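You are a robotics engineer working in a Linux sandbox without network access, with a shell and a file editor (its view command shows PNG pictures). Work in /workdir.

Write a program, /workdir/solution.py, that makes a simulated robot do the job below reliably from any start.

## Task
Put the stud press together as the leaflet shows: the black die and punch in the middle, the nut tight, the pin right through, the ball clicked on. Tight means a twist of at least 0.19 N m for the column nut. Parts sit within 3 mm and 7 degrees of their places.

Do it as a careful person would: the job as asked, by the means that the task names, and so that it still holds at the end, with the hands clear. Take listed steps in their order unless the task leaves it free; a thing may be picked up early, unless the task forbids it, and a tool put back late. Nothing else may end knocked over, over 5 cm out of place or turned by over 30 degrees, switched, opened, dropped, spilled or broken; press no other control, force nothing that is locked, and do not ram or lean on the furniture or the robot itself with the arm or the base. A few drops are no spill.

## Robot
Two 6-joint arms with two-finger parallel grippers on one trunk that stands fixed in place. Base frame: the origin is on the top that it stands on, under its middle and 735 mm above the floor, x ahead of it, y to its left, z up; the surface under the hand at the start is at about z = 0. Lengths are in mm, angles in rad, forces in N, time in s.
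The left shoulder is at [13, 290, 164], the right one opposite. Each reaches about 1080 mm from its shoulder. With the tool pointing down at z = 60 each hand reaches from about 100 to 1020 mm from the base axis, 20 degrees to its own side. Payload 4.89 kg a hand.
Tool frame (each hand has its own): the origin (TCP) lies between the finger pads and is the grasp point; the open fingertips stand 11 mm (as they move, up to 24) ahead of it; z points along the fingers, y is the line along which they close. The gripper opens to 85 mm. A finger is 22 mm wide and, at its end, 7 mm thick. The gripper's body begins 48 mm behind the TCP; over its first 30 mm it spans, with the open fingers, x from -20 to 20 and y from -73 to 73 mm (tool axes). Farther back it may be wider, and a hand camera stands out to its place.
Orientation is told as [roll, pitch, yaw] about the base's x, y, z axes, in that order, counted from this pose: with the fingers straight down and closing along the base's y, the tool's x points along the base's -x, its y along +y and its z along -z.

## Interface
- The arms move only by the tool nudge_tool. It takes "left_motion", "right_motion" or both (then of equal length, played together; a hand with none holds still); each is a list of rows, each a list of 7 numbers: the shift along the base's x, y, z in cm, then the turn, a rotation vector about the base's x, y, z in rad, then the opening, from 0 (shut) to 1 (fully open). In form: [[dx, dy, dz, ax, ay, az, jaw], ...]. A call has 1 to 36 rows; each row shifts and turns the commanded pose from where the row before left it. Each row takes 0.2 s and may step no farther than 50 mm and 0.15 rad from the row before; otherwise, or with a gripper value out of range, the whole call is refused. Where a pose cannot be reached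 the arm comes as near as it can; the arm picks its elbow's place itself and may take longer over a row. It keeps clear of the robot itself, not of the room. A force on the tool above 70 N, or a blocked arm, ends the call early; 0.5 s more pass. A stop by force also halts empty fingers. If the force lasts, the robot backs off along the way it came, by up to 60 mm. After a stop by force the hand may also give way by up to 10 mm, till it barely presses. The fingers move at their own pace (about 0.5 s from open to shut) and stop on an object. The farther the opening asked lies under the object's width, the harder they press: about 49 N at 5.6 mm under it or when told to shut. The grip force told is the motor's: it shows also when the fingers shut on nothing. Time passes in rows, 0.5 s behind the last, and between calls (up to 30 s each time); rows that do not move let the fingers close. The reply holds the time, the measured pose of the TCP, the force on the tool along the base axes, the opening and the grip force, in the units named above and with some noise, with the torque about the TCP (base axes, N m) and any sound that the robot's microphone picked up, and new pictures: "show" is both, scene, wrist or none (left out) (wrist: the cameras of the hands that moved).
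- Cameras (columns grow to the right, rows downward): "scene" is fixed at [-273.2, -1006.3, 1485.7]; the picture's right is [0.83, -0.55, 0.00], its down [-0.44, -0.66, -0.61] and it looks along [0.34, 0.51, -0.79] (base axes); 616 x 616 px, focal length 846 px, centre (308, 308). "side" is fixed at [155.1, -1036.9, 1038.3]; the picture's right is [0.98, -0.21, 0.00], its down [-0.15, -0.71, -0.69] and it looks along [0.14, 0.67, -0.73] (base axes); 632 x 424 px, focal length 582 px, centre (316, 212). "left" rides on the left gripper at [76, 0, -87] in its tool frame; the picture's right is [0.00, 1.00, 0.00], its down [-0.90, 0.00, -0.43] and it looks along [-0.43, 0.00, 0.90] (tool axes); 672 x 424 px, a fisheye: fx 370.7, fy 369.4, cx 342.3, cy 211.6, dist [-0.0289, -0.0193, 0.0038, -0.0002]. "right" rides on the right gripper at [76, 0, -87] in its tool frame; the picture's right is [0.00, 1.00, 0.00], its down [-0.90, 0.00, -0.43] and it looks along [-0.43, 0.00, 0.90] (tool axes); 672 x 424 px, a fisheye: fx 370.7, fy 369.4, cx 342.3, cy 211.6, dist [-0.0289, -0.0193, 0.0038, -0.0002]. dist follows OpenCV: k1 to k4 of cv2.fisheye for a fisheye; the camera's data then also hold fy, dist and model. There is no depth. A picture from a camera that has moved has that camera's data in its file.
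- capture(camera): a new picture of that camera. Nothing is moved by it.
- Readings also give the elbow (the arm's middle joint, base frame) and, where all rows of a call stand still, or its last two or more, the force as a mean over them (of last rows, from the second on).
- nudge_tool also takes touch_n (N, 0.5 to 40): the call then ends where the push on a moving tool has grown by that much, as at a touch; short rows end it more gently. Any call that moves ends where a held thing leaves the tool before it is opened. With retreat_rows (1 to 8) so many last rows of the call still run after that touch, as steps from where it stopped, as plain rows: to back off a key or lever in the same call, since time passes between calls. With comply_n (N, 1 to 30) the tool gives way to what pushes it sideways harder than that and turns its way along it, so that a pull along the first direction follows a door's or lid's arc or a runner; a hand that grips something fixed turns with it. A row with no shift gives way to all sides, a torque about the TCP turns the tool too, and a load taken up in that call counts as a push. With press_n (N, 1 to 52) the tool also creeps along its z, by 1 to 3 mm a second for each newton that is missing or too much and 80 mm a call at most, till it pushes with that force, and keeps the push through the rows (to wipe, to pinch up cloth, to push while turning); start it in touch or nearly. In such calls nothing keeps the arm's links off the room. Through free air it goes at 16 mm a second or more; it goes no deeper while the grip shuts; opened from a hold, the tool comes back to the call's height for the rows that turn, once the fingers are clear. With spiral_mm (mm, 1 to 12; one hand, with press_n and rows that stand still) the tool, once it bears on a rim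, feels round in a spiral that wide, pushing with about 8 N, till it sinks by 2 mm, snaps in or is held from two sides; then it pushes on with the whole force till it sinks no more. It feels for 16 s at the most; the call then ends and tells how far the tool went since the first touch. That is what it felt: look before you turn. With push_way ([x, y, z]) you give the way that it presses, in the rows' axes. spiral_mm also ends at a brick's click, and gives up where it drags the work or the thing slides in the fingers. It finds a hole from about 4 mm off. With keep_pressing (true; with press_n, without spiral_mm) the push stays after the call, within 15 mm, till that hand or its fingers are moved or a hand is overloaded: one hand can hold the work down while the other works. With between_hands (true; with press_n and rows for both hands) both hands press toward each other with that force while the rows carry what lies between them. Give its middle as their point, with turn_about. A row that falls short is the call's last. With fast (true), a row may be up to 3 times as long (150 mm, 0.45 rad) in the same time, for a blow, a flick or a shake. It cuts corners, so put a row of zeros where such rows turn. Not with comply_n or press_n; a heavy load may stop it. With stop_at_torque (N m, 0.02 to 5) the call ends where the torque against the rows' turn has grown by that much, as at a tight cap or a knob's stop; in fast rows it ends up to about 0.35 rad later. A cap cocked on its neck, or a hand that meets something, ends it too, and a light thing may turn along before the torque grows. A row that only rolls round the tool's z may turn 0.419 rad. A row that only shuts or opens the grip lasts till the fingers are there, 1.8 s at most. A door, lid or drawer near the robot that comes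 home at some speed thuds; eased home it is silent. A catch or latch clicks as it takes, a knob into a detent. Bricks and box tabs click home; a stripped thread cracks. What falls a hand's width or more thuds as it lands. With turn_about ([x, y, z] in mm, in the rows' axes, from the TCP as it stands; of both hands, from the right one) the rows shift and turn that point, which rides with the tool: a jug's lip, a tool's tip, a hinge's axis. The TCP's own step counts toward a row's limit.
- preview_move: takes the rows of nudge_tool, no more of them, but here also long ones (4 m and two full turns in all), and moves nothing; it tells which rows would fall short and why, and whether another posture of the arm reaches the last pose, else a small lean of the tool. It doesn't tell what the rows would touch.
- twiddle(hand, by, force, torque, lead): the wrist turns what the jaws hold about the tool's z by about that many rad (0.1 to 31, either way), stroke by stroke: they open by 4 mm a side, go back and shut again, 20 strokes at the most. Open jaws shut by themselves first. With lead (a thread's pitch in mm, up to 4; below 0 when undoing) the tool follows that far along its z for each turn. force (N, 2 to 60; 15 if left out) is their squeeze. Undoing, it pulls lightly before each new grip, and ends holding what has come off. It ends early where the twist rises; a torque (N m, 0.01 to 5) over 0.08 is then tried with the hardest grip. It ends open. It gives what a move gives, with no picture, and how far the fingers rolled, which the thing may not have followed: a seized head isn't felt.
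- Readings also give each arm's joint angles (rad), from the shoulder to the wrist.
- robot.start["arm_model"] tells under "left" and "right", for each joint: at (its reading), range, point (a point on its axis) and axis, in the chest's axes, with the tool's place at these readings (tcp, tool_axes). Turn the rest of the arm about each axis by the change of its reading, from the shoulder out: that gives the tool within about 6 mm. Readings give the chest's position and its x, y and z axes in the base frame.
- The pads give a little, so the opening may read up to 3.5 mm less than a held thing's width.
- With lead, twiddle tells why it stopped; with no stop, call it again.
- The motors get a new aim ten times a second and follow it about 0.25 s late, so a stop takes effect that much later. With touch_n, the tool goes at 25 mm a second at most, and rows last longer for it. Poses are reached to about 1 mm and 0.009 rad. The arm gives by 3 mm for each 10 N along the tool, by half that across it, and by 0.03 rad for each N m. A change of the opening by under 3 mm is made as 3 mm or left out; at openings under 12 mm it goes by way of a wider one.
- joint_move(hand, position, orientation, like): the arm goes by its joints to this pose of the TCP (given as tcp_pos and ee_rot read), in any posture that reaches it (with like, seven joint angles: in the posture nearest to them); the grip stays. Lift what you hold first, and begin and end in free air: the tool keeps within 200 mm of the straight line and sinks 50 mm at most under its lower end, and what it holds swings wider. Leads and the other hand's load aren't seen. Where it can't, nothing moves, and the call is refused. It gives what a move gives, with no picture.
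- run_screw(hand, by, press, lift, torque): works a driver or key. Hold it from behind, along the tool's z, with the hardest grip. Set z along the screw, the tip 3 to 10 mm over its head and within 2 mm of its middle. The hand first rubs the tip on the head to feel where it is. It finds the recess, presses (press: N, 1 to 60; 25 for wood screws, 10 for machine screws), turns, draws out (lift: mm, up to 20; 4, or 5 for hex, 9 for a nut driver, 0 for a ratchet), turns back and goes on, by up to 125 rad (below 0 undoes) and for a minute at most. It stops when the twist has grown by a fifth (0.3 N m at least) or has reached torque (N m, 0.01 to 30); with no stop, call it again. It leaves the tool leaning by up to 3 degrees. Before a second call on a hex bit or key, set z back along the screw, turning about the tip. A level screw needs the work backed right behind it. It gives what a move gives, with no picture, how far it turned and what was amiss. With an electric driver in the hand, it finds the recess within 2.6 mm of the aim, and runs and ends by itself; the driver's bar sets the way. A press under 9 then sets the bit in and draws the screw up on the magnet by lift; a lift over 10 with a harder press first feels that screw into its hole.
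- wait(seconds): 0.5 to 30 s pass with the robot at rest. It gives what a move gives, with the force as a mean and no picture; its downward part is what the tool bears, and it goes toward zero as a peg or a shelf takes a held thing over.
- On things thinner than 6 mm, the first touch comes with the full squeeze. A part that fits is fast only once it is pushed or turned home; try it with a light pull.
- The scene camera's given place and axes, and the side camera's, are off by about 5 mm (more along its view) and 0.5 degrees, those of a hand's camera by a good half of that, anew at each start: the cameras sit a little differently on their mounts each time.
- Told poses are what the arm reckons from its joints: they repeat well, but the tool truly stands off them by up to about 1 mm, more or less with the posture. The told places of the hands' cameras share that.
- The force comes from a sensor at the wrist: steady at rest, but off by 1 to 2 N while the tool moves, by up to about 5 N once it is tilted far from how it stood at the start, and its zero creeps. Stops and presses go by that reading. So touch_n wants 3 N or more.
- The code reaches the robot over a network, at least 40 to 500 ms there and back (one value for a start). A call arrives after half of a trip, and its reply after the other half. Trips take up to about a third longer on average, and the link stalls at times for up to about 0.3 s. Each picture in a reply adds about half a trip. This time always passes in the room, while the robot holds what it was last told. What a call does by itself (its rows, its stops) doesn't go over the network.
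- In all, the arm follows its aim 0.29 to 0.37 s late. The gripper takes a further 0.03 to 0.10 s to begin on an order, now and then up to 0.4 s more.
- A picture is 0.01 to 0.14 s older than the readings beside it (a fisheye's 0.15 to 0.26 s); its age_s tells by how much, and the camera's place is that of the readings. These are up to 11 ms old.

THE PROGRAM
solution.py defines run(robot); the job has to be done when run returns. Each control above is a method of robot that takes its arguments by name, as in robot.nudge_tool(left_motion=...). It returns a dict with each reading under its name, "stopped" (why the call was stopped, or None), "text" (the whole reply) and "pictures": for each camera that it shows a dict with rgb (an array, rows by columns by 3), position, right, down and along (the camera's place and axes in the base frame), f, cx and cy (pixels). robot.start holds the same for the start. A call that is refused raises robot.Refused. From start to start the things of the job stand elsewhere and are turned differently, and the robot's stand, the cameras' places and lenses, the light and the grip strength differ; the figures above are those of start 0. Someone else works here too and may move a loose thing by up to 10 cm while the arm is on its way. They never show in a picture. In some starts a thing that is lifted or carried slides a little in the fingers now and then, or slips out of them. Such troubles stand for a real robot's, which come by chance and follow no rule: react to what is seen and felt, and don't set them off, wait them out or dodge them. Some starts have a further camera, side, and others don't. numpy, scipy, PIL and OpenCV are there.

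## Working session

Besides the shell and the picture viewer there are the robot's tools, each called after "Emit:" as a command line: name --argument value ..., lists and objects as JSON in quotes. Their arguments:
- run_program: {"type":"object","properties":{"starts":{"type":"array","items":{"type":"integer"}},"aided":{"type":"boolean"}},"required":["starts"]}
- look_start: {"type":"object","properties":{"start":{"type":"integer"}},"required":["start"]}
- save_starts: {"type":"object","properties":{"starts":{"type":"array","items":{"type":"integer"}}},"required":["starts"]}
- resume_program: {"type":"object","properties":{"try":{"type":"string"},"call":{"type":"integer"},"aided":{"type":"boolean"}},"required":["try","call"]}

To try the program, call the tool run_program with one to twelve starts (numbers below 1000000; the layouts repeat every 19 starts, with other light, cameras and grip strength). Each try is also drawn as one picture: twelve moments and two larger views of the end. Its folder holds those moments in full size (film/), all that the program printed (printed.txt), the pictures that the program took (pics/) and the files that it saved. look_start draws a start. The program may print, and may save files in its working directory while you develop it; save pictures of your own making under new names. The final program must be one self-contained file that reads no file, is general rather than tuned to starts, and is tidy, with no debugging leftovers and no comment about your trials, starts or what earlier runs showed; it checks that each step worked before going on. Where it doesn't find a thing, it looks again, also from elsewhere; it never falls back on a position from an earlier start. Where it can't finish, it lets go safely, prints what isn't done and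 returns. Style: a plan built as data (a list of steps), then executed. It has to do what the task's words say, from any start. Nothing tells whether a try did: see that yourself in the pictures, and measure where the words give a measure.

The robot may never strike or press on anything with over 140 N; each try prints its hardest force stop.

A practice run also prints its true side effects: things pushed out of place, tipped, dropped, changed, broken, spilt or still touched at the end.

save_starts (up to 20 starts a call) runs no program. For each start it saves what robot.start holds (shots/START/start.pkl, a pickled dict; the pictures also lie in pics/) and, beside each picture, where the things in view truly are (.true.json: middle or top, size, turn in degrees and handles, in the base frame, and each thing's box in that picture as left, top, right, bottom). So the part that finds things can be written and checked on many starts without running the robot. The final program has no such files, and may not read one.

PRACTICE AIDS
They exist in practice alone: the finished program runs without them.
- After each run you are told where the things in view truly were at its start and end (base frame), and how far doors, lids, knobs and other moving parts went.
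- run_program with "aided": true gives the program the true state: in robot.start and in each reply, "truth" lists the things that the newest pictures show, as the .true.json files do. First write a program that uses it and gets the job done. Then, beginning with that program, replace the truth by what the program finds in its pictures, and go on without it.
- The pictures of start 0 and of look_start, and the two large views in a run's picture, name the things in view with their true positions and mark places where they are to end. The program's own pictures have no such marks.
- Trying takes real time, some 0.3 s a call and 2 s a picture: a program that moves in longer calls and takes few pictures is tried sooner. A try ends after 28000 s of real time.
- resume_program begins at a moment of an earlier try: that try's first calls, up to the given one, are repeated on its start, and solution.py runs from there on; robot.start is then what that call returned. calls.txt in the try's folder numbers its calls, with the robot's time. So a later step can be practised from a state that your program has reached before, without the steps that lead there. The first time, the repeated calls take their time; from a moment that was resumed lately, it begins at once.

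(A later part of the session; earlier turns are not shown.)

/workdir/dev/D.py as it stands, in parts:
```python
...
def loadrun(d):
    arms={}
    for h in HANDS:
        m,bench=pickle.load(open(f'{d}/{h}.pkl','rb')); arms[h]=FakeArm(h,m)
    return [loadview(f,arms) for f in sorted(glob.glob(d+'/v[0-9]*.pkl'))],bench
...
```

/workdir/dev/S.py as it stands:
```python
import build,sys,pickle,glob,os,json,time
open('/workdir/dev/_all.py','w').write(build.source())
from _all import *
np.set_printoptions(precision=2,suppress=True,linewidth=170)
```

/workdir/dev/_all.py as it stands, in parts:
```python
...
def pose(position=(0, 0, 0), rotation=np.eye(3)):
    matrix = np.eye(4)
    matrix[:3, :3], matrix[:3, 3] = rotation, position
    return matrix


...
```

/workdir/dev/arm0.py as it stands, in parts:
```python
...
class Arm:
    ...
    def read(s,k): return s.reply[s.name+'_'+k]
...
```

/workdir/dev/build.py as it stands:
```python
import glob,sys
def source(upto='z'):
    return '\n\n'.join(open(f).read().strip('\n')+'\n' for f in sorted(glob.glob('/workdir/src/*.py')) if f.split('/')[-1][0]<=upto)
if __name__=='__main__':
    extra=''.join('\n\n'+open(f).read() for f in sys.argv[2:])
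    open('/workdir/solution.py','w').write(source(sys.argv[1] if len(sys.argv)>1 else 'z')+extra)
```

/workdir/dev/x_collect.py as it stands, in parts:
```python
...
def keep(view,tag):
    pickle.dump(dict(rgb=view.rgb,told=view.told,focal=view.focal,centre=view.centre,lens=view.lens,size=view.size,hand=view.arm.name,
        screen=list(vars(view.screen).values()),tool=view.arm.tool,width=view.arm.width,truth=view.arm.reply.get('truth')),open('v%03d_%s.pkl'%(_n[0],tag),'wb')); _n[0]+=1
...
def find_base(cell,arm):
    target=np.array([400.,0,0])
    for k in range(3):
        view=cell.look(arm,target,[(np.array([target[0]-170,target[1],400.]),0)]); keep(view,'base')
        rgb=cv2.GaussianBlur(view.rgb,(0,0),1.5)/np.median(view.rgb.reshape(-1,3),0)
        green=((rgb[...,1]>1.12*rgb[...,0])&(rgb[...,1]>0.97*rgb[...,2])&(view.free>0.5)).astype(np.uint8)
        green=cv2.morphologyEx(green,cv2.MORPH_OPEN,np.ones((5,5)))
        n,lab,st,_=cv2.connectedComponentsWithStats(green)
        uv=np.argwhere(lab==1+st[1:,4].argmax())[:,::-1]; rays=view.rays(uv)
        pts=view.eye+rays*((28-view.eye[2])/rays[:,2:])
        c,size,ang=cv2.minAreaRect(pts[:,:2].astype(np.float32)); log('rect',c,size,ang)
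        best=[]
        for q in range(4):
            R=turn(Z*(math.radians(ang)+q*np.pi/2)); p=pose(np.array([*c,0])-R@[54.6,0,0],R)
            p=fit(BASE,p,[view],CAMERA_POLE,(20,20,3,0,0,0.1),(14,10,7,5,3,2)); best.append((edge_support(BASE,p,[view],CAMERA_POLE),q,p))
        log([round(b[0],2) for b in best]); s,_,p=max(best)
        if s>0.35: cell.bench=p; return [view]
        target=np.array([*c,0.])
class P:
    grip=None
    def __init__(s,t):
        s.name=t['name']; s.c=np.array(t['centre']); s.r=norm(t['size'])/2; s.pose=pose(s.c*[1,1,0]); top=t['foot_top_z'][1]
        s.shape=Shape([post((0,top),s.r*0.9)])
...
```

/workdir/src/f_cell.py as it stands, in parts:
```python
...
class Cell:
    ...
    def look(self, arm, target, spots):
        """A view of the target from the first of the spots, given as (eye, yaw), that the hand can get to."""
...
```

Emit:
run_program --starts '[7,4,5,18]' --aided true

```text
start 7: the program crashed; ended at 8 s after 3 calls; force stops 0; side effects: none; picture: runs/012_start7/film.png
truly, at the start (base frame, mm): edge fence middle [111.0, 69.0, 7.0], turned -85.0 degrees; press head middle [400.0, 186.0, 48.0], turned 85.0 degrees; thick washer middle [280.0, 335.0, 23.0], turned -90.0 degrees; stud die middle [210.0, -228.0, 20.0], turned 158.0 degrees; return spring middle [447.0, -378.0, 23.0], turned -135.0 degrees; stud punch middle [305.0, -245.0, 43.0], turned -90.0 degrees; eyelet die middle [142.0, -265.0, 13.0], turned -134.0 degrees; return spring middle [135.0, -55.0, 8.0], turned -91.0 degrees; eyelet punch middle [321.0, -282.0, 43.0], turned 79.0 degrees; stud die middle [147.0, -128.0, 13.0], turned -160.0 degrees; return spring middle [469.0, 22.0, 23.0], turned -159.0 degrees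; stud punch middle [232.0, -92.0, 43.0], turned -154.0 degrees; press lever middle [417.0, -220.0, 58.0], turned -90.0 degrees; pivot pin middle [400.0, -344.0, 27.0], turned 24.0 degrees; column nut middle [346.0, 359.0, 19.0], turned 89.0 degrees; handle ball middle [465.0, 353.0, 26.0], turned -2.0 degrees
truly, at the end (base frame, mm): edge fence middle [111.0, 69.0, 7.0], turned -85.0 degrees; press head middle [400.0, 186.0, 48.0], turned 85.0 degrees; thick washer middle [280.0, 335.0, 23.0], turned -90.0 degrees; stud die middle [210.0, -228.0, 20.0], turned 158.0 degrees; return spring middle [447.0, -378.0, 23.0], turned -135.0 degrees; stud punch middle [305.0, -245.0, 43.0], turned -90.0 degrees; eyelet die middle [142.0, -265.0, 13.0], turned -134.0 degrees; return spring middle [135.0, -55.0, 8.0], turned -91.0 degrees; eyelet punch middle [321.0, -282.0, 43.0], turned 79.0 degrees; stud die middle [147.0, -128.0, 13.0], turned -160.0 degrees; return spring middle [469.0, 22.0, 23.0], turned -159.0 degrees; stud punch middle [232.0, -92.0, 43.0], turned -154.0 degrees; press lever middle [417.0, -220.0, 58.0], turned -90.0 degrees; pivot pin middle [400.0, -344.0, 27.0], turned 24.0 degrees; column nut middle [346.0, 359.0, 19.0], turned 89.0 degrees; handle ball middle [465.0, 353.0, 26.0], turned -2.0 degrees
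Traceback (most recent call last):
  File "solution.py", line 915, in run
    target=apply(cell.bench,(45,0,40))
  File "solution.py", line 66, in apply
    return np.asarray(points, float) @ matrix[:3, :3].T + matrix[:3, 3]
                                       ~~~~~~^^^^^^^^
TypeError: 'NoneType' object is not subscriptable

start 4: the program crashed; ended at 6 s after 3 calls; force stops 0; side effects: none; picture: runs/012_start4/film.png
truly, at the start (base frame, mm): edge fence middle [156.0, 181.0, 17.0], turned -118.0 degrees; press head middle [414.0, 205.0, 48.0], turned -90.0 degrees; thick washer middle [330.0, 335.0, 23.0], turned -90.0 degrees; stud die middle [235.0, -245.0, 26.0], turned -90.0 degrees; return spring middle [289.0, -152.0, 23.0], turned 14.0 degrees; stud punch middle [355.0, -245.0, 43.0], turned -90.0 degrees; eyelet die middle [331.0, -329.0, 24.0], turned -77.0 degrees; return spring middle [525.0, -414.0, 23.0], turned -115.0 degrees; eyelet punch middle [385.0, -335.0, 43.0], turned -142.0 degrees; stud die middle [235.0, -180.0, 26.0], turned -90.0 degrees; return spring middle [446.0, -439.0, 12.0], turned 65.0 degrees; stud punch middle [355.0, -180.0, 43.0], turned -90.0 degrees; press lever middle [559.0, -316.0, 53.0], turned -165.0 degrees; pivot pin middle [450.0, -344.0, 27.0], turned 24.0 degrees; column nut middle [429.0, 423.0, 10.0], turned 161.0 degrees; handle ball middle [591.0, 290.0, 15.0], turned -5.0 degrees
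truly, at the end (base frame, mm): edge fence middle [156.0, 181.0, 17.0], turned -118.0 degrees; press head middle [414.0, 205.0, 48.0], turned -90.0 degrees; thick washer middle [330.0, 335.0, 23.0], turned -90.0 degrees; stud die middle [235.0, -245.0, 26.0], turned -90.0 degrees; return spring middle [289.0, -152.0, 23.0], turned 14.0 degrees; stud punch middle [355.0, -245.0, 43.0], turned -90.0 degrees; eyelet die middle [331.0, -329.0, 24.0], turned -77.0 degrees; return spring middle [525.0, -414.0, 23.0], turned -115.0 degrees; eyelet punch middle [385.0, -335.0, 43.0], turned -142.0 degrees; stud die middle [235.0, -180.0, 26.0], turned -90.0 degrees; return spring middle [446.0, -439.0, 12.0], turned 65.0 degrees; stud punch middle [355.0, -180.0, 43.0], turned -90.0 degrees; press lever middle [559.0, -316.0, 53.0], turned -165.0 degrees; pivot pin middle [450.0, -344.0, 27.0], turned 24.0 degrees; column nut middle [429.0, 423.0, 10.0], turned 161.0 degrees; handle ball middle [591.0, 290.0, 15.0], turned -5.0 degrees
Traceback (most recent call last):
  File "solution.py", line 915, in run
    target=apply(cell.bench,(45,0,40))
  File "solution.py", line 66, in apply
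    return np.asarray(points, float) @ matrix[:3, :3].T + matrix[:3, 3]
                                       ~~~~~~^^^^^^^^
TypeError: 'NoneType' object is not subscriptable

start 5: the program crashed; ended at 6 s after 3 calls; force stops 0; side effects: none; picture: runs/012_start5/film.png
truly, at the start (base frame, mm): edge fence middle [225.0, 138.0, 28.0], turned 26.0 degrees; press head middle [414.0, 155.0, 48.0], turned -90.0 degrees; thick washer middle [330.0, 285.0, 23.0], turned -90.0 degrees; stud die middle [235.0, -295.0, 26.0], turned -90.0 degrees; return spring middle [377.0, -445.0, 23.0], turned 2.0 degrees; stud punch middle [349.0, -318.0, 43.0], turned 11.0 degrees; eyelet die middle [218.0, -334.0, 20.0], turned 68.0 degrees; return spring middle [512.0, -414.0, 23.0], turned 38.0 degrees; eyelet punch middle [405.0, -370.0, 43.0], turned 122.0 degrees; stud die middle [235.0, -230.0, 26.0], turned -90.0 degrees; return spring middle [547.0, -391.0, 12.0], turned 94.0 degrees; stud punch middle [355.0, -230.0, 43.0], turned -90.0 degrees; press lever middle [456.0, -233.0, 58.0], turned 177.0 degrees; pivot pin middle [450.0, -394.0, 27.0], turned 24.0 degrees; column nut middle [386.0, 307.0, 19.0], turned 148.0 degrees; handle ball middle [492.0, 398.0, 14.0], turned 18.0 degrees
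truly, at the end (base frame, mm): edge fence middle [225.0, 138.0, 28.0], turned 26.0 degrees; press head middle [414.0, 155.0, 48.0], turned -90.0 degrees; thick washer middle [330.0, 285.0, 23.0], turned -90.0 degrees; stud die middle [235.0, -295.0, 26.0], turned -90.0 degrees; return spring middle [377.0, -445.0, 23.0], turned 2.0 degrees; stud punch middle [349.0, -318.0, 43.0], turned 11.0 degrees; eyelet die middle [218.0, -334.0, 20.0], turned 68.0 degrees; return spring middle [512.0, -414.0, 23.0], turned 38.0 degrees; eyelet punch middle [405.0, -370.0, 43.0], turned 122.0 degrees; stud die middle [235.0, -230.0, 26.0], turned -90.0 degrees; return spring middle [547.0, -391.0, 12.0], turned 94.0 degrees; stud punch middle [355.0, -230.0, 43.0], turned -90.0 degrees; press lever middle [456.0, -233.0, 58.0], turned 177.0 degrees; pivot pin middle [450.0, -394.0, 27.0], turned 24.0 degrees; column nut middle [386.0, 307.0, 19.0], turned 148.0 degrees; handle ball middle [492.0, 398.0, 14.0], turned 18.0 degrees
Traceback (most recent call last):
  File "solution.py", line 915, in run
    target=apply(cell.bench,(45,0,40))
  File "solution.py", line 66, in apply
    return np.asarray(points, float) @ matrix[:3, :3].T + matrix[:3, 3]
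                                       ~~~~~~^^^^^^^^
TypeError: 'NoneType' object is not subscriptable

start 18: the program crashed; ended at 9 s after 3 calls; force stops 0; side effects: none; picture: runs/012_start18/film.png
truly, at the start (base frame, mm): edge fence middle [176.0, 104.0, 7.0], turned 98.0 degrees; press head middle [439.0, 212.0, 48.0], turned -65.0 degrees; thick washer middle [330.0, 335.0, 23.0], turned -90.0 degrees; stud die middle [235.0, -245.0, 26.0], turned -90.0 degrees; return spring middle [238.0, -147.0, 23.0], turned -91.0 degrees; stud punch middle [355.0, -245.0, 43.0], turned -90.0 degrees; eyelet die middle [262.0, -317.0, 24.0], turned 44.0 degrees; return spring middle [183.0, -341.0, 8.0], turned -91.0 degrees; eyelet punch middle [344.0, -340.0, 43.0], turned 127.0 degrees; stud die middle [236.0, -94.0, 24.0], turned 69.0 degrees; return spring middle [288.0, -139.0, 23.0], turned -23.0 degrees; stud punch middle [347.0, -141.0, 43.0], turned -41.0 degrees; press lever middle [464.0, -200.0, 58.0], turned 25.0 degrees; pivot pin middle [449.0, -344.0, 27.0], turned 24.0 degrees; column nut middle [413.0, 373.0, 19.0], turned -141.0 degrees; handle ball middle [521.0, 433.0, 16.0], turned -51.0 degrees
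truly, at the end (base frame, mm): edge fence middle [176.0, 104.0, 7.0], turned 98.0 degrees; press head middle [439.0, 212.0, 48.0], turned -65.0 degrees; thick washer middle [330.0, 335.0, 23.0], turned -90.0 degrees; stud die middle [235.0, -245.0, 26.0], turned -90.0 degrees; return spring middle [238.0, -147.0, 23.0], turned -91.0 degrees; stud punch middle [355.0, -245.0, 43.0], turned -90.0 degrees; eyelet die middle [262.0, -317.0, 24.0], turned 44.0 degrees; return spring middle [183.0, -341.0, 8.0], turned -91.0 degrees; eyelet punch middle [344.0, -340.0, 43.0], turned 127.0 degrees; stud die middle [236.0, -94.0, 24.0], turned 69.0 degrees; return spring middle [288.0, -139.0, 23.0], turned -23.0 degrees; stud punch middle [347.0, -141.0, 43.0], turned -41.0 degrees; press lever middle [464.0, -200.0, 58.0], turned 25.0 degrees; pivot pin middle [449.0, -344.0, 27.0], turned 24.0 degrees; column nut middle [413.0, 373.0, 19.0], turned -141.0 degrees; handle ball middle [521.0, 433.0, 16.0], turned -51.0 degrees
Traceback (most recent call last):
  File "solution.py", line 915, in run
    target=apply(cell.bench,(45,0,40))
  File "solution.py", line 66, in apply
    return np.asarray(points, float) @ matrix[:3, :3].T + matrix[:3, 3]
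                                       ~~~~~~^^^^^^^^
TypeError: 'NoneType' object is not subscriptable
```

```bash
cd /workdir; ls runs; cat runs/012*/log.txt; grep -h mount runs/01[2-5]*/log.txt; ls -l --time-style=full-iso runs/01[2-5]*/v000* runs/01[2-5]*/log.txt
```

```text
002_start1
003_start0
004_start1
005_start1
006_start1
007_start1
008_start1
009_start1
010_start1
011_start7
012_start18
012_start4
012_start5
012_start7
rect (434.6444091796875, -14.117134094238281) (200.74472045898438, 245.08047485351562) 89.81
[np.float64(0.1), np.float64(0.23), np.float64(0.11), np.float64(0.29)]
rect (426.48590087890625, -13.544441223144531) (200.01876831054688, 226.1548614501953) 89.8
[np.float64(0.13), np.float64(0.19), np.float64(0.16), np.float64(0.24)]
rect (427.78155517578125, -13.632499694824219) (200.23760986328125, 229.79530334472656) 89.69
[np.float64(0.12), np.float64(0.22), np.float64(0.13), np.float64(0.25)]
rect (429.3471374511719, -10.2625732421875) (197.65611267089844, 239.0572967529297) 89.91
[np.float64(0.12), np.float64(0.26), np.float64(0.14), np.float64(0.31)]
rect (422.9435119628906, -10.135261535644531) (197.63609313964844, 224.2472381591797) 89.67
[np.float64(0.19), np.float64(0.2), np.float64(0.19), np.float64(0.28)]
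rect (424.590087890625, -10.375205993652344) (197.6321563720703, 226.81951904296875) 89.57
[np.float64(0.13), np.float64(0.21), np.float64(0.13), np.float64(0.26)]
rect (434.9577331542969, -58.908935546875) (196.5479278564453, 239.65261840820312) 89.67
[np.float64(0.14), np.float64(0.27), np.float64(0.13), np.float64(0.21)]
rect (427.4428405761719, -59.75691223144531) (196.76268005371094, 222.8379364013672) 89.48
[np.float64(0.19), np.float64(0.24), np.float64(0.23), np.float64(0.29)]
rect (429.3739013671875, -59.439292907714844) (197.35784912109375, 226.4503631591797) 89.87
[np.float64(0.21), np.float64(0.24), np.float64(0.23), np.float64(0.28)]
rect (375.61407470703125, -14.91656494140625) (215.68746948242188, 197.9333038330078) 0.17
[np.float64(0.3), np.float64(0.19), np.float64(0.22), np.float64(0.2)]
rect (380.0532531738281, -15.218124389648438) (197.19952392578125, 226.780517578125) 89.95
[np.float64(0.14), np.float64(0.21), np.float64(0.15), np.float64(0.26)]
rect (379.50323486328125, -15.048652648925781) (225.1674346923828, 197.87396240234375) 0.18
[np.float64(0.27), np.float64(0.19), np.float64(0.23), np.float64(0.2)]
-rw-r--r-- 1 agent agent    497 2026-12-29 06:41:18.081538283 +0000 runs/012_start18/log.txt
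-rw-r--r-- 1 agent agent 869434 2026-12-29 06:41:13.018950515 +0000 runs/012_start18/v000_base.pkl
-rw-r--r-- 1 agent agent    491 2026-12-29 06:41:16.797538229 +0000 runs/012_start4/log.txt
-rw-r--r-- 1 agent agent 869434 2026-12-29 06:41:12.856342598 +0000 runs/012_start4/v000_base.pkl
-rw-r--r-- 1 agent agent    491 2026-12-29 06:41:17.473538258 +0000 runs/012_start5/log.txt
-rw-r--r-- 1 agent agent 869434 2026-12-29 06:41:13.204582217 +0000 runs/012_start5/v000_base.pkl
-rw-r--r-- 1 agent agent    490 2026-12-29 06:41:17.009538238 +0000 runs/012_start7/log.txt
-rw-r--r-- 1 agent agent 869434 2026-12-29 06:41:12.209933456 +0000 runs/012_start7/v000_base.pkl
```

```bash
cd /workdir; rm -rf runs/012_*/film runs/012_*/pics; python3 - <<'E'
p='/workdir/dev/x_collect.py'; s=open(p).read()
a=s.index("    for k in range(3):\n        view=cell.look"); b=s.index("class P:")
s=s[:a]+'''    view=cell.look(arm,target,[(np.array([260,0,400.]),0)]); keep(view,'base')
    w=[t for t in cell.robot.start['truth'] if 'washer' in t['name']][0]['centre']
    cell.bench=pose((w[0]+15,w[1]-345,0)); return [view]
'''+s[b:]
open(p,'w').write(s)
E
python3 dev/build.py z dev/x_collect.py; python3 -c "import solution"; df -h /workdir | tail -1
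```

```text
/dev/vda        252G  1.7G   80G   3% /
```

Emit:
run_program --starts '[3,4,5,7,9,12,13,17,18,8]' --aided true

```text
start 3: the program ran to its end; ended at 231 s after 70 calls; force stops 0; side effects: none; picture: runs/013_start3/film.png
truly, at the start (base frame, mm): edge fence middle [189.0, 286.0, 26.0], turned 162.0 degrees; press head middle [414.0, 155.0, 48.0], turned -90.0 degrees; thick washer middle [330.0, 285.0, 23.0], turned -90.0 degrees; stud die middle [243.0, -325.0, 20.0], turned -95.0 degrees; return spring middle [422.0, -492.0, 12.0], turned 75.0 degrees; stud punch middle [355.0, -295.0, 43.0], turned -90.0 degrees; eyelet die middle [269.0, -379.0, 24.0], turned 102.0 degrees; return spring middle [508.0, -412.0, 23.0], turned 152.0 degrees; eyelet punch middle [314.0, -339.0, 43.0], turned 176.0 degrees; stud die middle [257.0, -159.0, 24.0], turned 81.0 degrees; return spring middle [210.0, -65.0, 23.0], turned -132.0 degrees; stud punch middle [355.0, -230.0, 43.0], turned -90.0 degrees; press lever middle [467.0, -270.0, 58.0], turned -90.0 degrees; pivot pin middle [449.0, -394.0, 27.0], turned 24.0 degrees; column nut middle [463.0, 383.0, 8.0], turned 26.0 degrees; handle ball middle [519.0, 350.0, 26.0], turned -112.0 degrees
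truly, at the end (base frame, mm): edge fence middle [189.0, 286.0, 26.0], turned 162.0 degrees; press head middle [414.0, 155.0, 48.0], turned -90.0 degrees; thick washer middle [330.0, 285.0, 23.0], turned -90.0 degrees; stud die middle [243.0, -325.0, 20.0], turned -95.0 degrees; return spring middle [422.0, -492.0, 12.0], turned 75.0 degrees; stud punch middle [355.0, -295.0, 43.0], turned -90.0 degrees; eyelet die middle [269.0, -379.0, 24.0], turned 102.0 degrees; return spring middle [508.0, -412.0, 23.0], turned 152.0 degrees; eyelet punch middle [314.0, -339.0, 43.0], turned 176.0 degrees; stud die middle [257.0, -159.0, 24.0], turned 81.0 degrees; return spring middle [210.0, -65.0, 23.0], turned -132.0 degrees; stud punch middle [355.0, -230.0, 43.0], turned -90.0 degrees; press lever middle [467.0, -270.0, 58.0], turned -90.0 degrees; pivot pin middle [449.0, -394.0, 27.0], turned 24.0 degrees; column nut middle [463.0, 383.0, 8.0], turned 26.0 degrees; handle ball middle [519.0, 350.0, 26.0], turned -112.0 degrees

start 4: the program ran to its end; ended at 194 s after 58 calls; force stops 0; side effects: none; picture: runs/013_start4/film.png
truly, at the start (base frame, mm): edge fence middle [156.0, 181.0, 17.0], turned -118.0 degrees; press head middle [414.0, 205.0, 48.0], turned -90.0 degrees; thick washer middle [330.0, 335.0, 23.0], turned -90.0 degrees; stud die middle [235.0, -245.0, 26.0], turned -90.0 degrees; return spring middle [289.0, -152.0, 23.0], turned 14.0 degrees; stud punch middle [355.0, -245.0, 43.0], turned -90.0 degrees; eyelet die middle [331.0, -329.0, 24.0], turned -77.0 degrees; return spring middle [525.0, -414.0, 23.0], turned -115.0 degrees; eyelet punch middle [385.0, -335.0, 43.0], turned -142.0 degrees; stud die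 middle [235.0, -180.0, 26.0], turned -90.0 degrees; return spring middle [446.0, -439.0, 12.0], turned 65.0 degrees; stud punch middle [355.0, -180.0, 43.0], turned -90.0 degrees; press lever middle [559.0, -316.0, 53.0], turned -165.0 degrees; pivot pin middle [450.0, -344.0, 27.0], turned 24.0 degrees; column nut middle [429.0, 423.0, 10.0], turned 161.0 degrees; handle ball middle [591.0, 290.0, 15.0], turned -5.0 degrees
truly, at the end (base frame, mm): edge fence middle [156.0, 181.0, 17.0], turned -118.0 degrees; press head middle [414.0, 205.0, 48.0], turned -90.0 degrees; thick washer middle [330.0, 335.0, 23.0], turned -90.0 degrees; stud die middle [235.0, -245.0, 26.0], turned -90.0 degrees; return spring middle [289.0, -152.0, 23.0], turned 14.0 degrees; stud punch middle [355.0, -245.0, 43.0], turned -90.0 degrees; eyelet die middle [331.0, -329.0, 24.0], turned -77.0 degrees; return spring middle [525.0, -414.0, 23.0], turned -115.0 degrees; eyelet punch middle [385.0, -335.0, 43.0], turned -142.0 degrees; stud die middle [235.0, -180.0, 26.0], turned -90.0 degrees; return spring middle [446.0, -439.0, 12.0], turned 65.0 degrees; stud punch middle [355.0, -180.0, 43.0], turned -90.0 degrees; press lever middle [559.0, -316.0, 53.0], turned -165.0 degrees; pivot pin middle [450.0, -344.0, 27.0], turned 24.0 degrees; column nut middle [429.0, 423.0, 10.0], turned 161.0 degrees; handle ball middle [591.0, 290.0, 15.0], turned -5.0 degrees

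start 5: the program ran to its end; ended at 254 s after 106 calls; force stops 0; side effects: none; picture: runs/013_start5/film.png
truly, at the start (base frame, mm): edge fence middle [225.0, 138.0, 28.0], turned 26.0 degrees; press head middle [414.0, 155.0, 48.0], turned -90.0 degrees; thick washer middle [330.0, 285.0, 23.0], turned -90.0 degrees; stud die middle [235.0, -295.0, 26.0], turned -90.0 degrees; return spring middle [377.0, -445.0, 23.0], turned 2.0 degrees; stud punch middle [349.0, -318.0, 43.0], turned 11.0 degrees; eyelet die middle [218.0, -334.0, 20.0], turned 68.0 degrees; return spring middle [512.0, -414.0, 23.0], turned 38.0 degrees; eyelet punch middle [405.0, -370.0, 43.0], turned 122.0 degrees; stud die middle [235.0, -230.0, 26.0], turned -90.0 degrees; return spring middle [547.0, -391.0, 12.0], turned 94.0 degrees; stud punch middle [355.0, -230.0, 43.0], turned -90.0 degrees; press lever middle [456.0, -233.0, 58.0], turned 177.0 degrees; pivot pin middle [450.0, -394.0, 27.0], turned 24.0 degrees; column nut middle [386.0, 307.0, 19.0], turned 148.0 degrees; handle ball middle [492.0, 398.0, 14.0], turned 18.0 degrees
truly, at the end (base frame, mm): edge fence middle [225.0, 138.0, 28.0], turned 26.0 degrees; press head middle [414.0, 155.0, 48.0], turned -90.0 degrees; thick washer middle [330.0, 285.0, 23.0], turned -90.0 degrees; stud die middle [235.0, -295.0, 26.0], turned -90.0 degrees; return spring middle [377.0, -445.0, 23.0], turned 2.0 degrees; stud punch middle [349.0, -318.0, 43.0], turned 11.0 degrees; eyelet die middle [218.0, -334.0, 20.0], turned 68.0 degrees; return spring middle [512.0, -414.0, 23.0], turned 38.0 degrees; eyelet punch middle [405.0, -370.0, 43.0], turned 122.0 degrees; stud die middle [235.0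, -230.0, 26.0], turned -90.0 degrees; return spring middle [547.0, -391.0, 12.0], turned 94.0 degrees; stud punch middle [355.0, -230.0, 43.0], turned -90.0 degrees; press lever middle [456.0, -233.0, 58.0], turned 177.0 degrees; pivot pin middle [450.0, -394.0, 27.0], turned 24.0 degrees; column nut middle [386.0, 307.0, 19.0], turned 148.0 degrees; handle ball middle [492.0, 398.0, 14.0], turned 18.0 degrees

start 7: the program ran to its end; ended at 298 s after 89 calls; force stops 0; side effects: none; picture: runs/013_start7/film.png
truly, at the start (base frame, mm): edge fence middle [111.0, 69.0, 7.0], turned -85.0 degrees; press head middle [400.0, 186.0, 48.0], turned 85.0 degrees; thick washer middle [280.0, 335.0, 23.0], turned -90.0 degrees; stud die middle [210.0, -228.0, 20.0], turned 158.0 degrees; return spring middle [447.0, -378.0, 23.0], turned -135.0 degrees; stud punch middle [305.0, -245.0, 43.0], turned -90.0 degrees; eyelet die middle [142.0, -265.0, 13.0], turned -134.0 degrees; return spring middle [135.0, -55.0, 8.0], turned -91.0 degrees; eyelet punch middle [321.0, -282.0, 43.0], turned 79.0 degrees; stud die middle [147.0, -128.0, 13.0], turned -160.0 degrees; return spring middle [469.0, 22.0, 23.0], turned -159.0 degrees; stud punch middle [232.0, -92.0, 43.0], turned -154.0 degrees; press lever middle [417.0, -220.0, 58.0], turned -90.0 degrees; pivot pin middle [400.0, -344.0, 27.0], turned 24.0 degrees; column nut middle [346.0, 359.0, 19.0], turned 89.0 degrees; handle ball middle [465.0, 353.0, 26.0], turned -2.0 degrees
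truly, at the end (base frame, mm): edge fence middle [111.0, 69.0, 7.0], turned -85.0 degrees; press head middle [364.0, 228.0, 48.0], turned 83.0 degrees; thick washer middle [280.0, 335.0, 23.0], turned -90.0 degrees; stud die middle [210.0, -228.0, 20.0], turned 158.0 degrees; return spring middle [447.0, -378.0, 23.0], turned -135.0 degrees; stud punch middle [305.0, -245.0, 43.0], turned -90.0 degrees; eyelet die middle [142.0, -265.0, 13.0], turned -134.0 degrees; return spring middle [135.0, -55.0, 8.0], turned -91.0 degrees; eyelet punch middle [321.0, -282.0, 43.0], turned 79.0 degrees; stud die middle [147.0, -128.0, 13.0], turned -160.0 degrees; return spring middle [469.0, 22.0, 23.0], turned -159.0 degrees; stud punch middle [232.0, -92.0, 43.0], turned -154.0 degrees; press lever middle [417.0, -220.0, 58.0], turned -90.0 degrees; pivot pin middle [400.0, -344.0, 27.0], turned 24.0 degrees; column nut middle [346.0, 359.0, 19.0], turned 89.0 degrees; handle ball middle [465.0, 353.0, 26.0], turned -2.0 degrees

start 9: the program ran to its end; ended at 222 s after 57 calls; force stops 0; side effects: none; picture: runs/013_start9/film.png
truly, at the start (base frame, mm): edge fence middle [187.0, 174.0, 25.0], turned 60.0 degrees; press head middle [421.0, 253.0, 48.0], turned -155.0 degrees; thick washer middle [330.0, 385.0, 23.0], turned -90.0 degrees; stud die middle [235.0, -195.0, 26.0], turned -90.0 degrees; return spring middle [247.0, -335.0, 23.0], turned 114.0 degrees; stud punch middle [355.0, -195.0, 43.0], turned -90.0 degrees; eyelet die middle [235.0, -260.0, 26.0], turned -90.0 degrees; return spring middle [391.0, -155.0, 23.0], turned -1.0 degrees; eyelet punch middle [388.0, -254.0, 43.0], turned -15.0 degrees; stud die middle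 [235.0, -130.0, 26.0], turned -90.0 degrees; return spring middle [245.0, -58.0, 23.0], turned -72.0 degrees; stud punch middle [355.0, -130.0, 43.0], turned -90.0 degrees; press lever middle [467.0, -170.0, 58.0], turned -90.0 degrees; pivot pin middle [449.0, -294.0, 27.0], turned 24.0 degrees; column nut middle [460.0, 467.0, 14.0], turned -149.0 degrees; handle ball middle [616.0, 382.0, 15.0], turned 94.0 degrees
truly, at the end (base frame, mm): edge fence middle [187.0, 174.0, 25.0], turned 60.0 degrees; press head middle [421.0, 253.0, 48.0], turned -155.0 degrees; thick washer middle [330.0, 385.0, 23.0], turned -90.0 degrees; stud die middle [235.0, -195.0, 26.0], turned -90.0 degrees; return spring middle [247.0, -335.0, 23.0], turned 114.0 degrees; stud punch middle [355.0, -195.0, 43.0], turned -90.0 degrees; eyelet die middle [235.0, -260.0, 26.0], turned -90.0 degrees; return spring middle [391.0, -155.0, 23.0], turned -1.0 degrees; eyelet punch middle [388.0, -254.0, 43.0], turned -15.0 degrees; stud die middle [235.0, -130.0, 26.0], turned -90.0 degrees; return spring middle [245.0, -58.0, 23.0], turned -72.0 degrees; stud punch middle [355.0, -130.0, 43.0], turned -90.0 degrees; press lever middle [467.0, -170.0, 58.0], turned -90.0 degrees; pivot pin middle [449.0, -294.0, 27.0], turned 24.0 degrees; column nut middle [460.0, 467.0, 14.0], turned -149.0 degrees; handle ball middle [616.0, 382.0, 15.0], turned 94.0 degrees

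start 12: the program ran to its end; ended at 225 s after 67 calls; force stops 0; side effects: none; picture: runs/013_start12/film.png
truly, at the start (base frame, mm): edge fence middle [182.0, 242.0, 25.0], turned 134.0 degrees; press head middle [368.0, 202.0, 48.0], turned -162.0 degrees; thick washer middle [330.0, 335.0, 23.0], turned -90.0 degrees; stud die middle [251.0, -226.0, 24.0], turned -3.0 degrees; return spring middle [411.0, -315.0, 23.0], turned 134.0 degrees; stud punch middle [334.0, -241.0, 43.0], turned 129.0 degrees; eyelet die middle [193.0, -305.0, 13.0], turned -84.0 degrees; return spring middle [433.0, -450.0, 8.0], turned 178.0 degrees; eyelet punch middle [344.0, -342.0, 43.0], turned 13.0 degrees; stud die middle [216.0, -140.0, 24.0], turned -60.0 degrees; return spring middle [220.0, -390.0, 23.0], turned 63.0 degrees; stud punch middle [283.0, -113.0, 43.0], turned -5.0 degrees; press lever middle [557.0, -336.0, 53.0], turned 82.0 degrees; pivot pin middle [449.0, -344.0, 27.0], turned 24.0 degrees; column nut middle [386.0, 389.0, 19.0], turned -129.0 degrees; handle ball middle [499.0, 369.0, 26.0], turned -94.0 degrees
truly, at the end (base frame, mm): edge fence middle [182.0, 242.0, 25.0], turned 134.0 degrees; press head middle [368.0, 202.0, 48.0], turned -162.0 degrees; thick washer middle [330.0, 335.0, 23.0], turned -90.0 degrees; stud die middle [251.0, -226.0, 24.0], turned -3.0 degrees; return spring middle [411.0, -315.0, 23.0], turned 134.0 degrees; stud punch middle [334.0, -241.0, 43.0], turned 129.0 degrees; eyelet die middle [193.0, -305.0, 13.0], turned -84.0 degrees; return spring middle [462.0, -506.0, 8.0], turned 155.0 degrees; eyelet punch middle [344.0, -342.0, 43.0], turned 13.0 degrees; stud die middle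 [216.0, -140.0, 24.0], turned -60.0 degrees; return spring middle [220.0, -390.0, 23.0], turned 63.0 degrees; stud punch middle [283.0, -113.0, 43.0], turned -5.0 degrees; press lever middle [557.0, -336.0, 53.0], turned 82.0 degrees; pivot pin middle [449.0, -344.0, 27.0], turned 24.0 degrees; column nut middle [386.0, 389.0, 19.0], turned -129.0 degrees; handle ball middle [499.0, 369.0, 26.0], turned -94.0 degrees

start 13: the program ran to its end; ended at 190 s after 56 calls; force stops 0; side effects: none; picture: runs/013_start13/film.png
truly, at the start (base frame, mm): edge fence middle [222.0, 211.0, 28.0], turned 41.0 degrees; press head middle [414.0, 305.0, 48.0], turned -90.0 degrees; thick washer middle [330.0, 435.0, 23.0], turned -90.0 degrees; stud die middle [235.0, -145.0, 26.0], turned -90.0 degrees; return spring middle [196.0, -254.0, 12.0], turned 89.0 degrees; stud punch middle [355.0, -145.0, 43.0], turned -90.0 degrees; eyelet die middle [245.0, -238.0, 20.0], turned -161.0 degrees; return spring middle [337.0, -313.0, 23.0], turned 67.0 degrees; eyelet punch middle [298.0, -180.0, 43.0], turned 131.0 degrees; stud die middle [255.0, -54.0, 20.0], turned 148.0 degrees; return spring middle [209.0, -93.0, 23.0], turned -70.0 degrees; stud punch middle [287.0, -20.0, 43.0], turned 34.0 degrees; press lever middle [465.0, -131.0, 58.0], turned -167.0 degrees; pivot pin middle [449.0, -244.0, 27.0], turned 24.0 degrees; column nut middle [394.0, 486.0, 19.0], turned -127.0 degrees; handle ball middle [525.0, 459.0, 26.0], turned 23.0 degrees
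truly, at the end (base frame, mm): edge fence middle [222.0, 211.0, 28.0], turned 41.0 degrees; press head middle [414.0, 305.0, 48.0], turned -90.0 degrees; thick washer middle [330.0, 435.0, 23.0], turned -90.0 degrees; stud die middle [235.0, -145.0, 26.0], turned -90.0 degrees; return spring middle [196.0, -254.0, 12.0], turned 89.0 degrees; stud punch middle [355.0, -145.0, 43.0], turned -90.0 degrees; eyelet die middle [245.0, -238.0, 20.0], turned -161.0 degrees; return spring middle [337.0, -313.0, 23.0], turned 67.0 degrees; eyelet punch middle [298.0, -180.0, 43.0], turned 131.0 degrees; stud die middle [255.0, -54.0, 20.0], turned 148.0 degrees; return spring middle [209.0, -93.0, 23.0], turned -70.0 degrees; stud punch middle [287.0, -20.0, 43.0], turned 34.0 degrees; press lever middle [465.0, -131.0, 58.0], turned -167.0 degrees; pivot pin middle [449.0, -244.0, 27.0], turned 24.0 degrees; column nut middle [394.0, 486.0, 19.0], turned -127.0 degrees; handle ball middle [525.0, 459.0, 26.0], turned 23.0 degrees

start 17: the program ran to its end; ended at 229 s after 62 calls; force stops 0; side effects: none; picture: runs/013_start17/film.png
truly, at the start (base frame, mm): edge fence middle [237.0, 159.0, 28.0], turned -56.0 degrees; press head middle [379.0, 214.0, 48.0], turned -91.0 degrees; thick washer middle [330.0, 335.0, 23.0], turned -90.0 degrees; stud die middle [235.0, -245.0, 26.0], turned -90.0 degrees; return spring middle [404.0, -401.0, 23.0], turned -128.0 degrees; stud punch middle [355.0, -245.0, 43.0], turned -90.0 degrees; eyelet die middle [191.0, -336.0, 13.0], turned -113.0 degrees; return spring middle [266.0, -337.0, 23.0], turned -52.0 degrees; eyelet punch middle [321.0, -304.0, 43.0], turned -120.0 degrees; stud die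 middle [281.0, -126.0, 24.0], turned 13.0 degrees; return spring middle [237.0, -38.0, 23.0], turned -111.0 degrees; stud punch middle [369.0, -205.0, 43.0], turned 160.0 degrees; press lever middle [467.0, -220.0, 58.0], turned -90.0 degrees; pivot pin middle [450.0, -344.0, 27.0], turned 24.0 degrees; column nut middle [413.0, 360.0, 19.0], turned -176.0 degrees; handle ball middle [551.0, 363.0, 17.0], turned 40.0 degrees
truly, at the end (base frame, mm): edge fence middle [237.0, 159.0, 28.0], turned -56.0 degrees; press head middle [379.0, 214.0, 48.0], turned -91.0 degrees; thick washer middle [330.0, 335.0, 23.0], turned -90.0 degrees; stud die middle [235.0, -245.0, 26.0], turned -90.0 degrees; return spring middle [404.0, -401.0, 23.0], turned -128.0 degrees; stud punch middle [355.0, -245.0, 43.0], turned -90.0 degrees; eyelet die middle [191.0, -336.0, 13.0], turned -113.0 degrees; return spring middle [266.0, -337.0, 23.0], turned -52.0 degrees; eyelet punch middle [321.0, -304.0, 43.0], turned -120.0 degrees; stud die middle [281.0, -126.0, 24.0], turned 13.0 degrees; return spring middle [237.0, -38.0, 23.0], turned -111.0 degrees; stud punch middle [369.0, -205.0, 43.0], turned 160.0 degrees; press lever middle [467.0, -220.0, 58.0], turned -90.0 degrees; pivot pin middle [450.0, -344.0, 27.0], turned 24.0 degrees; column nut middle [413.0, 360.0, 19.0], turned -176.0 degrees; handle ball middle [551.0, 363.0, 17.0], turned 40.0 degrees

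start 18: the program ran to its end; ended at 254 s after 63 calls; force stops 0; side effects: none; picture: runs/013_start18/film.png
truly, at the start (base frame, mm): edge fence middle [176.0, 104.0, 7.0], turned 98.0 degrees; press head middle [439.0, 212.0, 48.0], turned -65.0 degrees; thick washer middle [330.0, 335.0, 23.0], turned -90.0 degrees; stud die middle [235.0, -245.0, 26.0], turned -90.0 degrees; return spring middle [238.0, -147.0, 23.0], turned -91.0 degrees; stud punch middle [355.0, -245.0, 43.0], turned -90.0 degrees; eyelet die middle [262.0, -317.0, 24.0], turned 44.0 degrees; return spring middle [183.0, -341.0, 8.0], turned -91.0 degrees; eyelet punch middle [344.0, -340.0, 43.0], turned 127.0 degrees; stud die middle [236.0, -94.0, 24.0], turned 69.0 degrees; return spring middle [288.0, -139.0, 23.0], turned -23.0 degrees; stud punch middle [347.0, -141.0, 43.0], turned -41.0 degrees; press lever middle [464.0, -200.0, 58.0], turned 25.0 degrees; pivot pin middle [449.0, -344.0, 27.0], turned 24.0 degrees; column nut middle [413.0, 373.0, 19.0], turned -141.0 degrees; handle ball middle [521.0, 433.0, 16.0], turned -51.0 degrees
truly, at the end (base frame, mm): edge fence middle [176.0, 104.0, 7.0], turned 98.0 degrees; press head middle [439.0, 212.0, 48.0], turned -65.0 degrees; thick washer middle [330.0, 335.0, 23.0], turned -90.0 degrees; stud die middle [235.0, -245.0, 26.0], turned -90.0 degrees; return spring middle [238.0, -147.0, 23.0], turned -91.0 degrees; stud punch middle [355.0, -245.0, 43.0], turned -90.0 degrees; eyelet die middle [262.0, -317.0, 24.0], turned 44.0 degrees; return spring middle [183.0, -341.0, 8.0], turned -91.0 degrees; eyelet punch middle [344.0, -340.0, 43.0], turned 127.0 degrees; stud die middle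 [236.0, -94.0, 24.0], turned 69.0 degrees; return spring middle [288.0, -139.0, 23.0], turned -23.0 degrees; stud punch middle [347.0, -141.0, 43.0], turned -41.0 degrees; press lever middle [464.0, -200.0, 58.0], turned 25.0 degrees; pivot pin middle [449.0, -344.0, 27.0], turned 24.0 degrees; column nut middle [413.0, 373.0, 19.0], turned -141.0 degrees; handle ball middle [521.0, 433.0, 16.0], turned -51.0 degrees

start 8: the program ran to its end; ended at 242 s after 97 calls; force stops 0; side effects: none; picture: runs/013_start8/film.png
truly, at the start (base frame, mm): edge fence middle [281.0, 190.0, 28.0], turned -114.0 degrees; press head middle [431.0, 229.0, 48.0], turned -179.0 degrees; thick washer middle [330.0, 335.0, 23.0], turned -90.0 degrees; stud die middle [235.0, -245.0, 26.0], turned -90.0 degrees; return spring middle [246.0, -130.0, 23.0], turned 155.0 degrees; stud punch middle [355.0, -245.0, 43.0], turned -90.0 degrees; eyelet die middle [220.0, -276.0, 22.0], turned 24.0 degrees; return spring middle [427.0, -150.0, 23.0], turned -18.0 degrees; eyelet punch middle [374.0, -297.0, 43.0], turned 14.0 degrees; stud die middle [235.0, -180.0, 26.0], turned -90.0 degrees; return spring middle [293.0, -262.0, 23.0], turned -123.0 degrees; stud punch middle [355.0, -180.0, 43.0], turned -90.0 degrees; press lever middle [325.0, -439.0, 57.0], turned -81.0 degrees; pivot pin middle [449.0, -344.0, 27.0], turned 24.0 degrees; column nut middle [387.0, 376.0, 19.0], turned -176.0 degrees; handle ball middle [575.0, 466.0, 14.0], turned -160.0 degrees
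truly, at the end (base frame, mm): edge fence middle [281.0, 190.0, 28.0], turned -114.0 degrees; press head middle [431.0, 229.0, 48.0], turned -179.0 degrees; thick washer middle [330.0, 335.0, 23.0], turned -90.0 degrees; stud die middle [235.0, -245.0, 26.0], turned -90.0 degrees; return spring middle [246.0, -130.0, 23.0], turned 155.0 degrees; stud punch middle [355.0, -245.0, 43.0], turned -90.0 degrees; eyelet die middle [220.0, -276.0, 22.0], turned 24.0 degrees; return spring middle [427.0, -150.0, 23.0], turned -18.0 degrees; eyelet punch middle [374.0, -297.0, 43.0], turned 14.0 degrees; stud die middle [235.0, -180.0, 26.0], turned -90.0 degrees; return spring middle [293.0, -262.0, 23.0], turned -123.0 degrees; stud punch middle [355.0, -180.0, 43.0], turned -90.0 degrees; press lever middle [325.0, -439.0, 57.0], turned -81.0 degrees; pivot pin middle [449.0, -344.0, 27.0], turned 24.0 degrees; column nut middle [387.0, 376.0, 19.0], turned -176.0 degrees; handle ball middle [575.0, 466.0, 14.0], turned -160.0 degrees
```

```bash
cd /workdir; grep -h mount runs/013*/log.txt; grep None runs/013*/log.txt; tail -34 runs/013_start7/log.txt | tr '\n' ';'; df -h /workdir | tail -1
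```

```text
left mount [-0.96, -3.18, -1.26] [-0.82, 4.67, -0.13] bench [345.38, -10.48, 0.15] 0.67 err 0.45 4 0.34 13.2
right mount [0.44, -2.14, 1.45] [-6.46, 5.07, 0.77] bench [343.73, -11.43, 0.51] 1.1 err 0.54 4 0.3 41.8
left mount [0.24, -1.43, 0.25] [-3.63, 0.47, 2.3] bench [344.13, 89.88, 0.11] -2.31 err 0.5 4 0.34 13.2
right mount [0.06, -2.3, -2.15] [-3.16, -2.2, 0.31] bench [345.07, 91.09, 0.22] -1.93 err 0.48 4 0.26 41.1
left mount [-1.58, -3.1, -1.66] [-1.46, 1.39, 1.14] bench [345.0, -10.82, 0.26] -1.41 err 0.48 4 0.3 15.0
right mount [-0.02, 0.73, -0.75] [-6.35, 0.66, -2.3] bench [344.88, -9.3, 0.67] -0.63 err 0.64 4 0.3 48.5
left mount [2.62, -0.91, 1.32] [-0.53, 2.39, -1.97] bench [344.19, -10.13, 0.12] -1.83 err 0.48 4 0.27 15.6
right mount [-0.4, 0.03, 2.7] [-4.16, 1.21, 2.61] bench [345.27, -9.98, 0.16] -3.56 err 0.5 4 0.29 50.6
left mount [1.68, -0.96, 0.56] [-2.18, -0.03, 0.88] bench [344.27, -60.5, 0.15] -3.87 err 0.5 4 0.42 13.3
right mount [-0.74, 0.51, 0.65] [-4.67, 3.41, 0.07] bench [345.5, -59.55, 0.27] 0.12 err 0.49 4 0.27 42.2
left mount [-1.39, 0.71, -1.86] [-4.37, 6.29, 0.19] bench [343.79, -8.61, 0.13] -2.18 err 0.64 4 0.36 12.9
right mount [2.12, -1.56, 0.78] [-7.75, 5.44, -0.52] bench [345.8, -9.47, 0.47] -1.33 err 0.49 4 0.31 40.7
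left mount [-1.09, -0.98, -4.65] [-4.13, 1.15, -0.7] bench [345.53, -59.43, 0.1] -4.11 err 0.43 4 0.68 13.1
right mount [-1.66, -3.59, 0.4] [-4.0, -0.8, -0.97] bench [344.58, -60.7, 0.73] -1.87 err 0.55 4 0.28 41.5
left mount [3.47, -1.53, -4.88] [-0.32, 6.74, 1.25] bench [294.99, -9.51, -0.1] 2.49 err 0.44 4 0.3 14.9
right mount [1.12, 3.36, 1.18] [-11.04, 4.44, 5.85] bench [295.99, -10.63, 0.27] 3.68 err 0.63 4 0.25 48.1
left mount [1.08, 0.27, 1.11] [-1.99, 1.14, -0.62] bench [345.29, -9.43, 0.02] 0.93 err 0.48 4 0.26 13.3
right mount [-1.78, -0.2, -2.19] [-2.07, 2.76, 0.05] bench [345.47, -10.9, 0.01] 3.8 err 0.49 4 0.26 42.3
left mount [-0.35, -1.83, -2.54] [-3.75, 4.44, 7.73] bench [344.79, 38.32, 0.27] 1.58 err 0.51 4 0.41 15.4
right mount [-4.28, -2.27, -1.32] [-4.45, 1.54, 0.52] bench [344.66, 40.11, 0.5] 1.7 err 0.5 4 0.3 48.2
return spring 177.65 0.56 3.99;return spring 178.06 -0.94 5.13;pivot pin 191.16 0.97 5.51;pivot pin 226.14 -0.53 4.22;eyelet punch 192.34 0.34 3.33;eyelet punch 193.27 1.54 3.86;eyelet die 180.31 -0.56 5.89;eyelet die 179.94 -1.47 10.03;stud punch 191.28 0.47 4.5;stud punch 227.32 1.97 3.92;stud die 180.8 2.26 2.98;stud die 181.15 3.16 72.41;press lever 239.98 0.66 4.87;press lever 240.16 -0.84 3.59;stud die 181.07 0.53 3.36;stud die 216.55 2.03 3.79;stud punch 192.65 1.24 3.3;stud punch 192.01 -0.26 3.82;return spring 179.14 2.12 4.94;return spring 178.38 3.31 3.52;return spring 184.13 -1.82 4.51;return spring 219.26 -0.02 4.95;edge fence 239.88 -2.48 10.76;edge fence 239.49 -3.67 3.54;press head 255.91 -0.75 5.82;press head 255.86 0.75 3.96;thick washer 188.73 0.69 2.82;thick washer 188.29 2.18 10.18;handle ball 192.45 -0.61 5.25;handle ball 191.33 0.58 5.18;handle ball 225.8 1.78 3.25;handle ball 192.06 -1.82 5.42;column nut 186.93 -0.42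 3.05;column nut 188.42 1.07 3.69;/dev/vda        252G  2.4G   79G   3% /
```

```bash
cd /workdir
grep -c . runs/013_start5/calls.txt; cut -c1-170 runs/013_start5/calls.txt | sed -n 24,50p; awk '$NF>12' runs/013*/log.txt | grep -v -e survey -e mount | head -20
```

```text
106
24 70.9 s nudge_tool
25 74.3 s nudge_tool
26 78.3 s nudge_tool
27 81.7 s nudge_tool
28 85.7 s nudge_tool
29 88.9 s nudge_tool
30 92.9 s nudge_tool
31 98.9 s nudge_tool
32 102.8 s nudge_tool
33 106.3 s nudge_tool
34 114.3 s nudge_tool
35 115.2 s nudge_tool
36 121.1 s nudge_tool
37 125.1 s nudge_tool
38 127.2 s nudge_tool
39 128.4 s nudge_tool
40 129.3 s nudge_tool
41 130.5 s nudge_tool
42 131.5 s nudge_tool
43 132.4 s nudge_tool
44 133.4 s nudge_tool
45 134.4 s nudge_tool
46 135.4 s nudge_tool
47 136.3 s nudge_tool
48 137.3 s nudge_tool
49 138.3 s nudge_tool
50 139.4 s nudge_tool
return spring 211.4 -2.06 14.12
eyelet die 218.37 -1.08 12.83
return spring 211.77 -1.98 17.75
eyelet die 180.45 0.34 23.86
stud die 216.11 -2.07 13.12
eyelet die 336.54 1.85 15.88
stud die 334.59 -1.93 95.92
stud die 181.15 3.16 72.41
eyelet die 183.91 2.98 90.28
```

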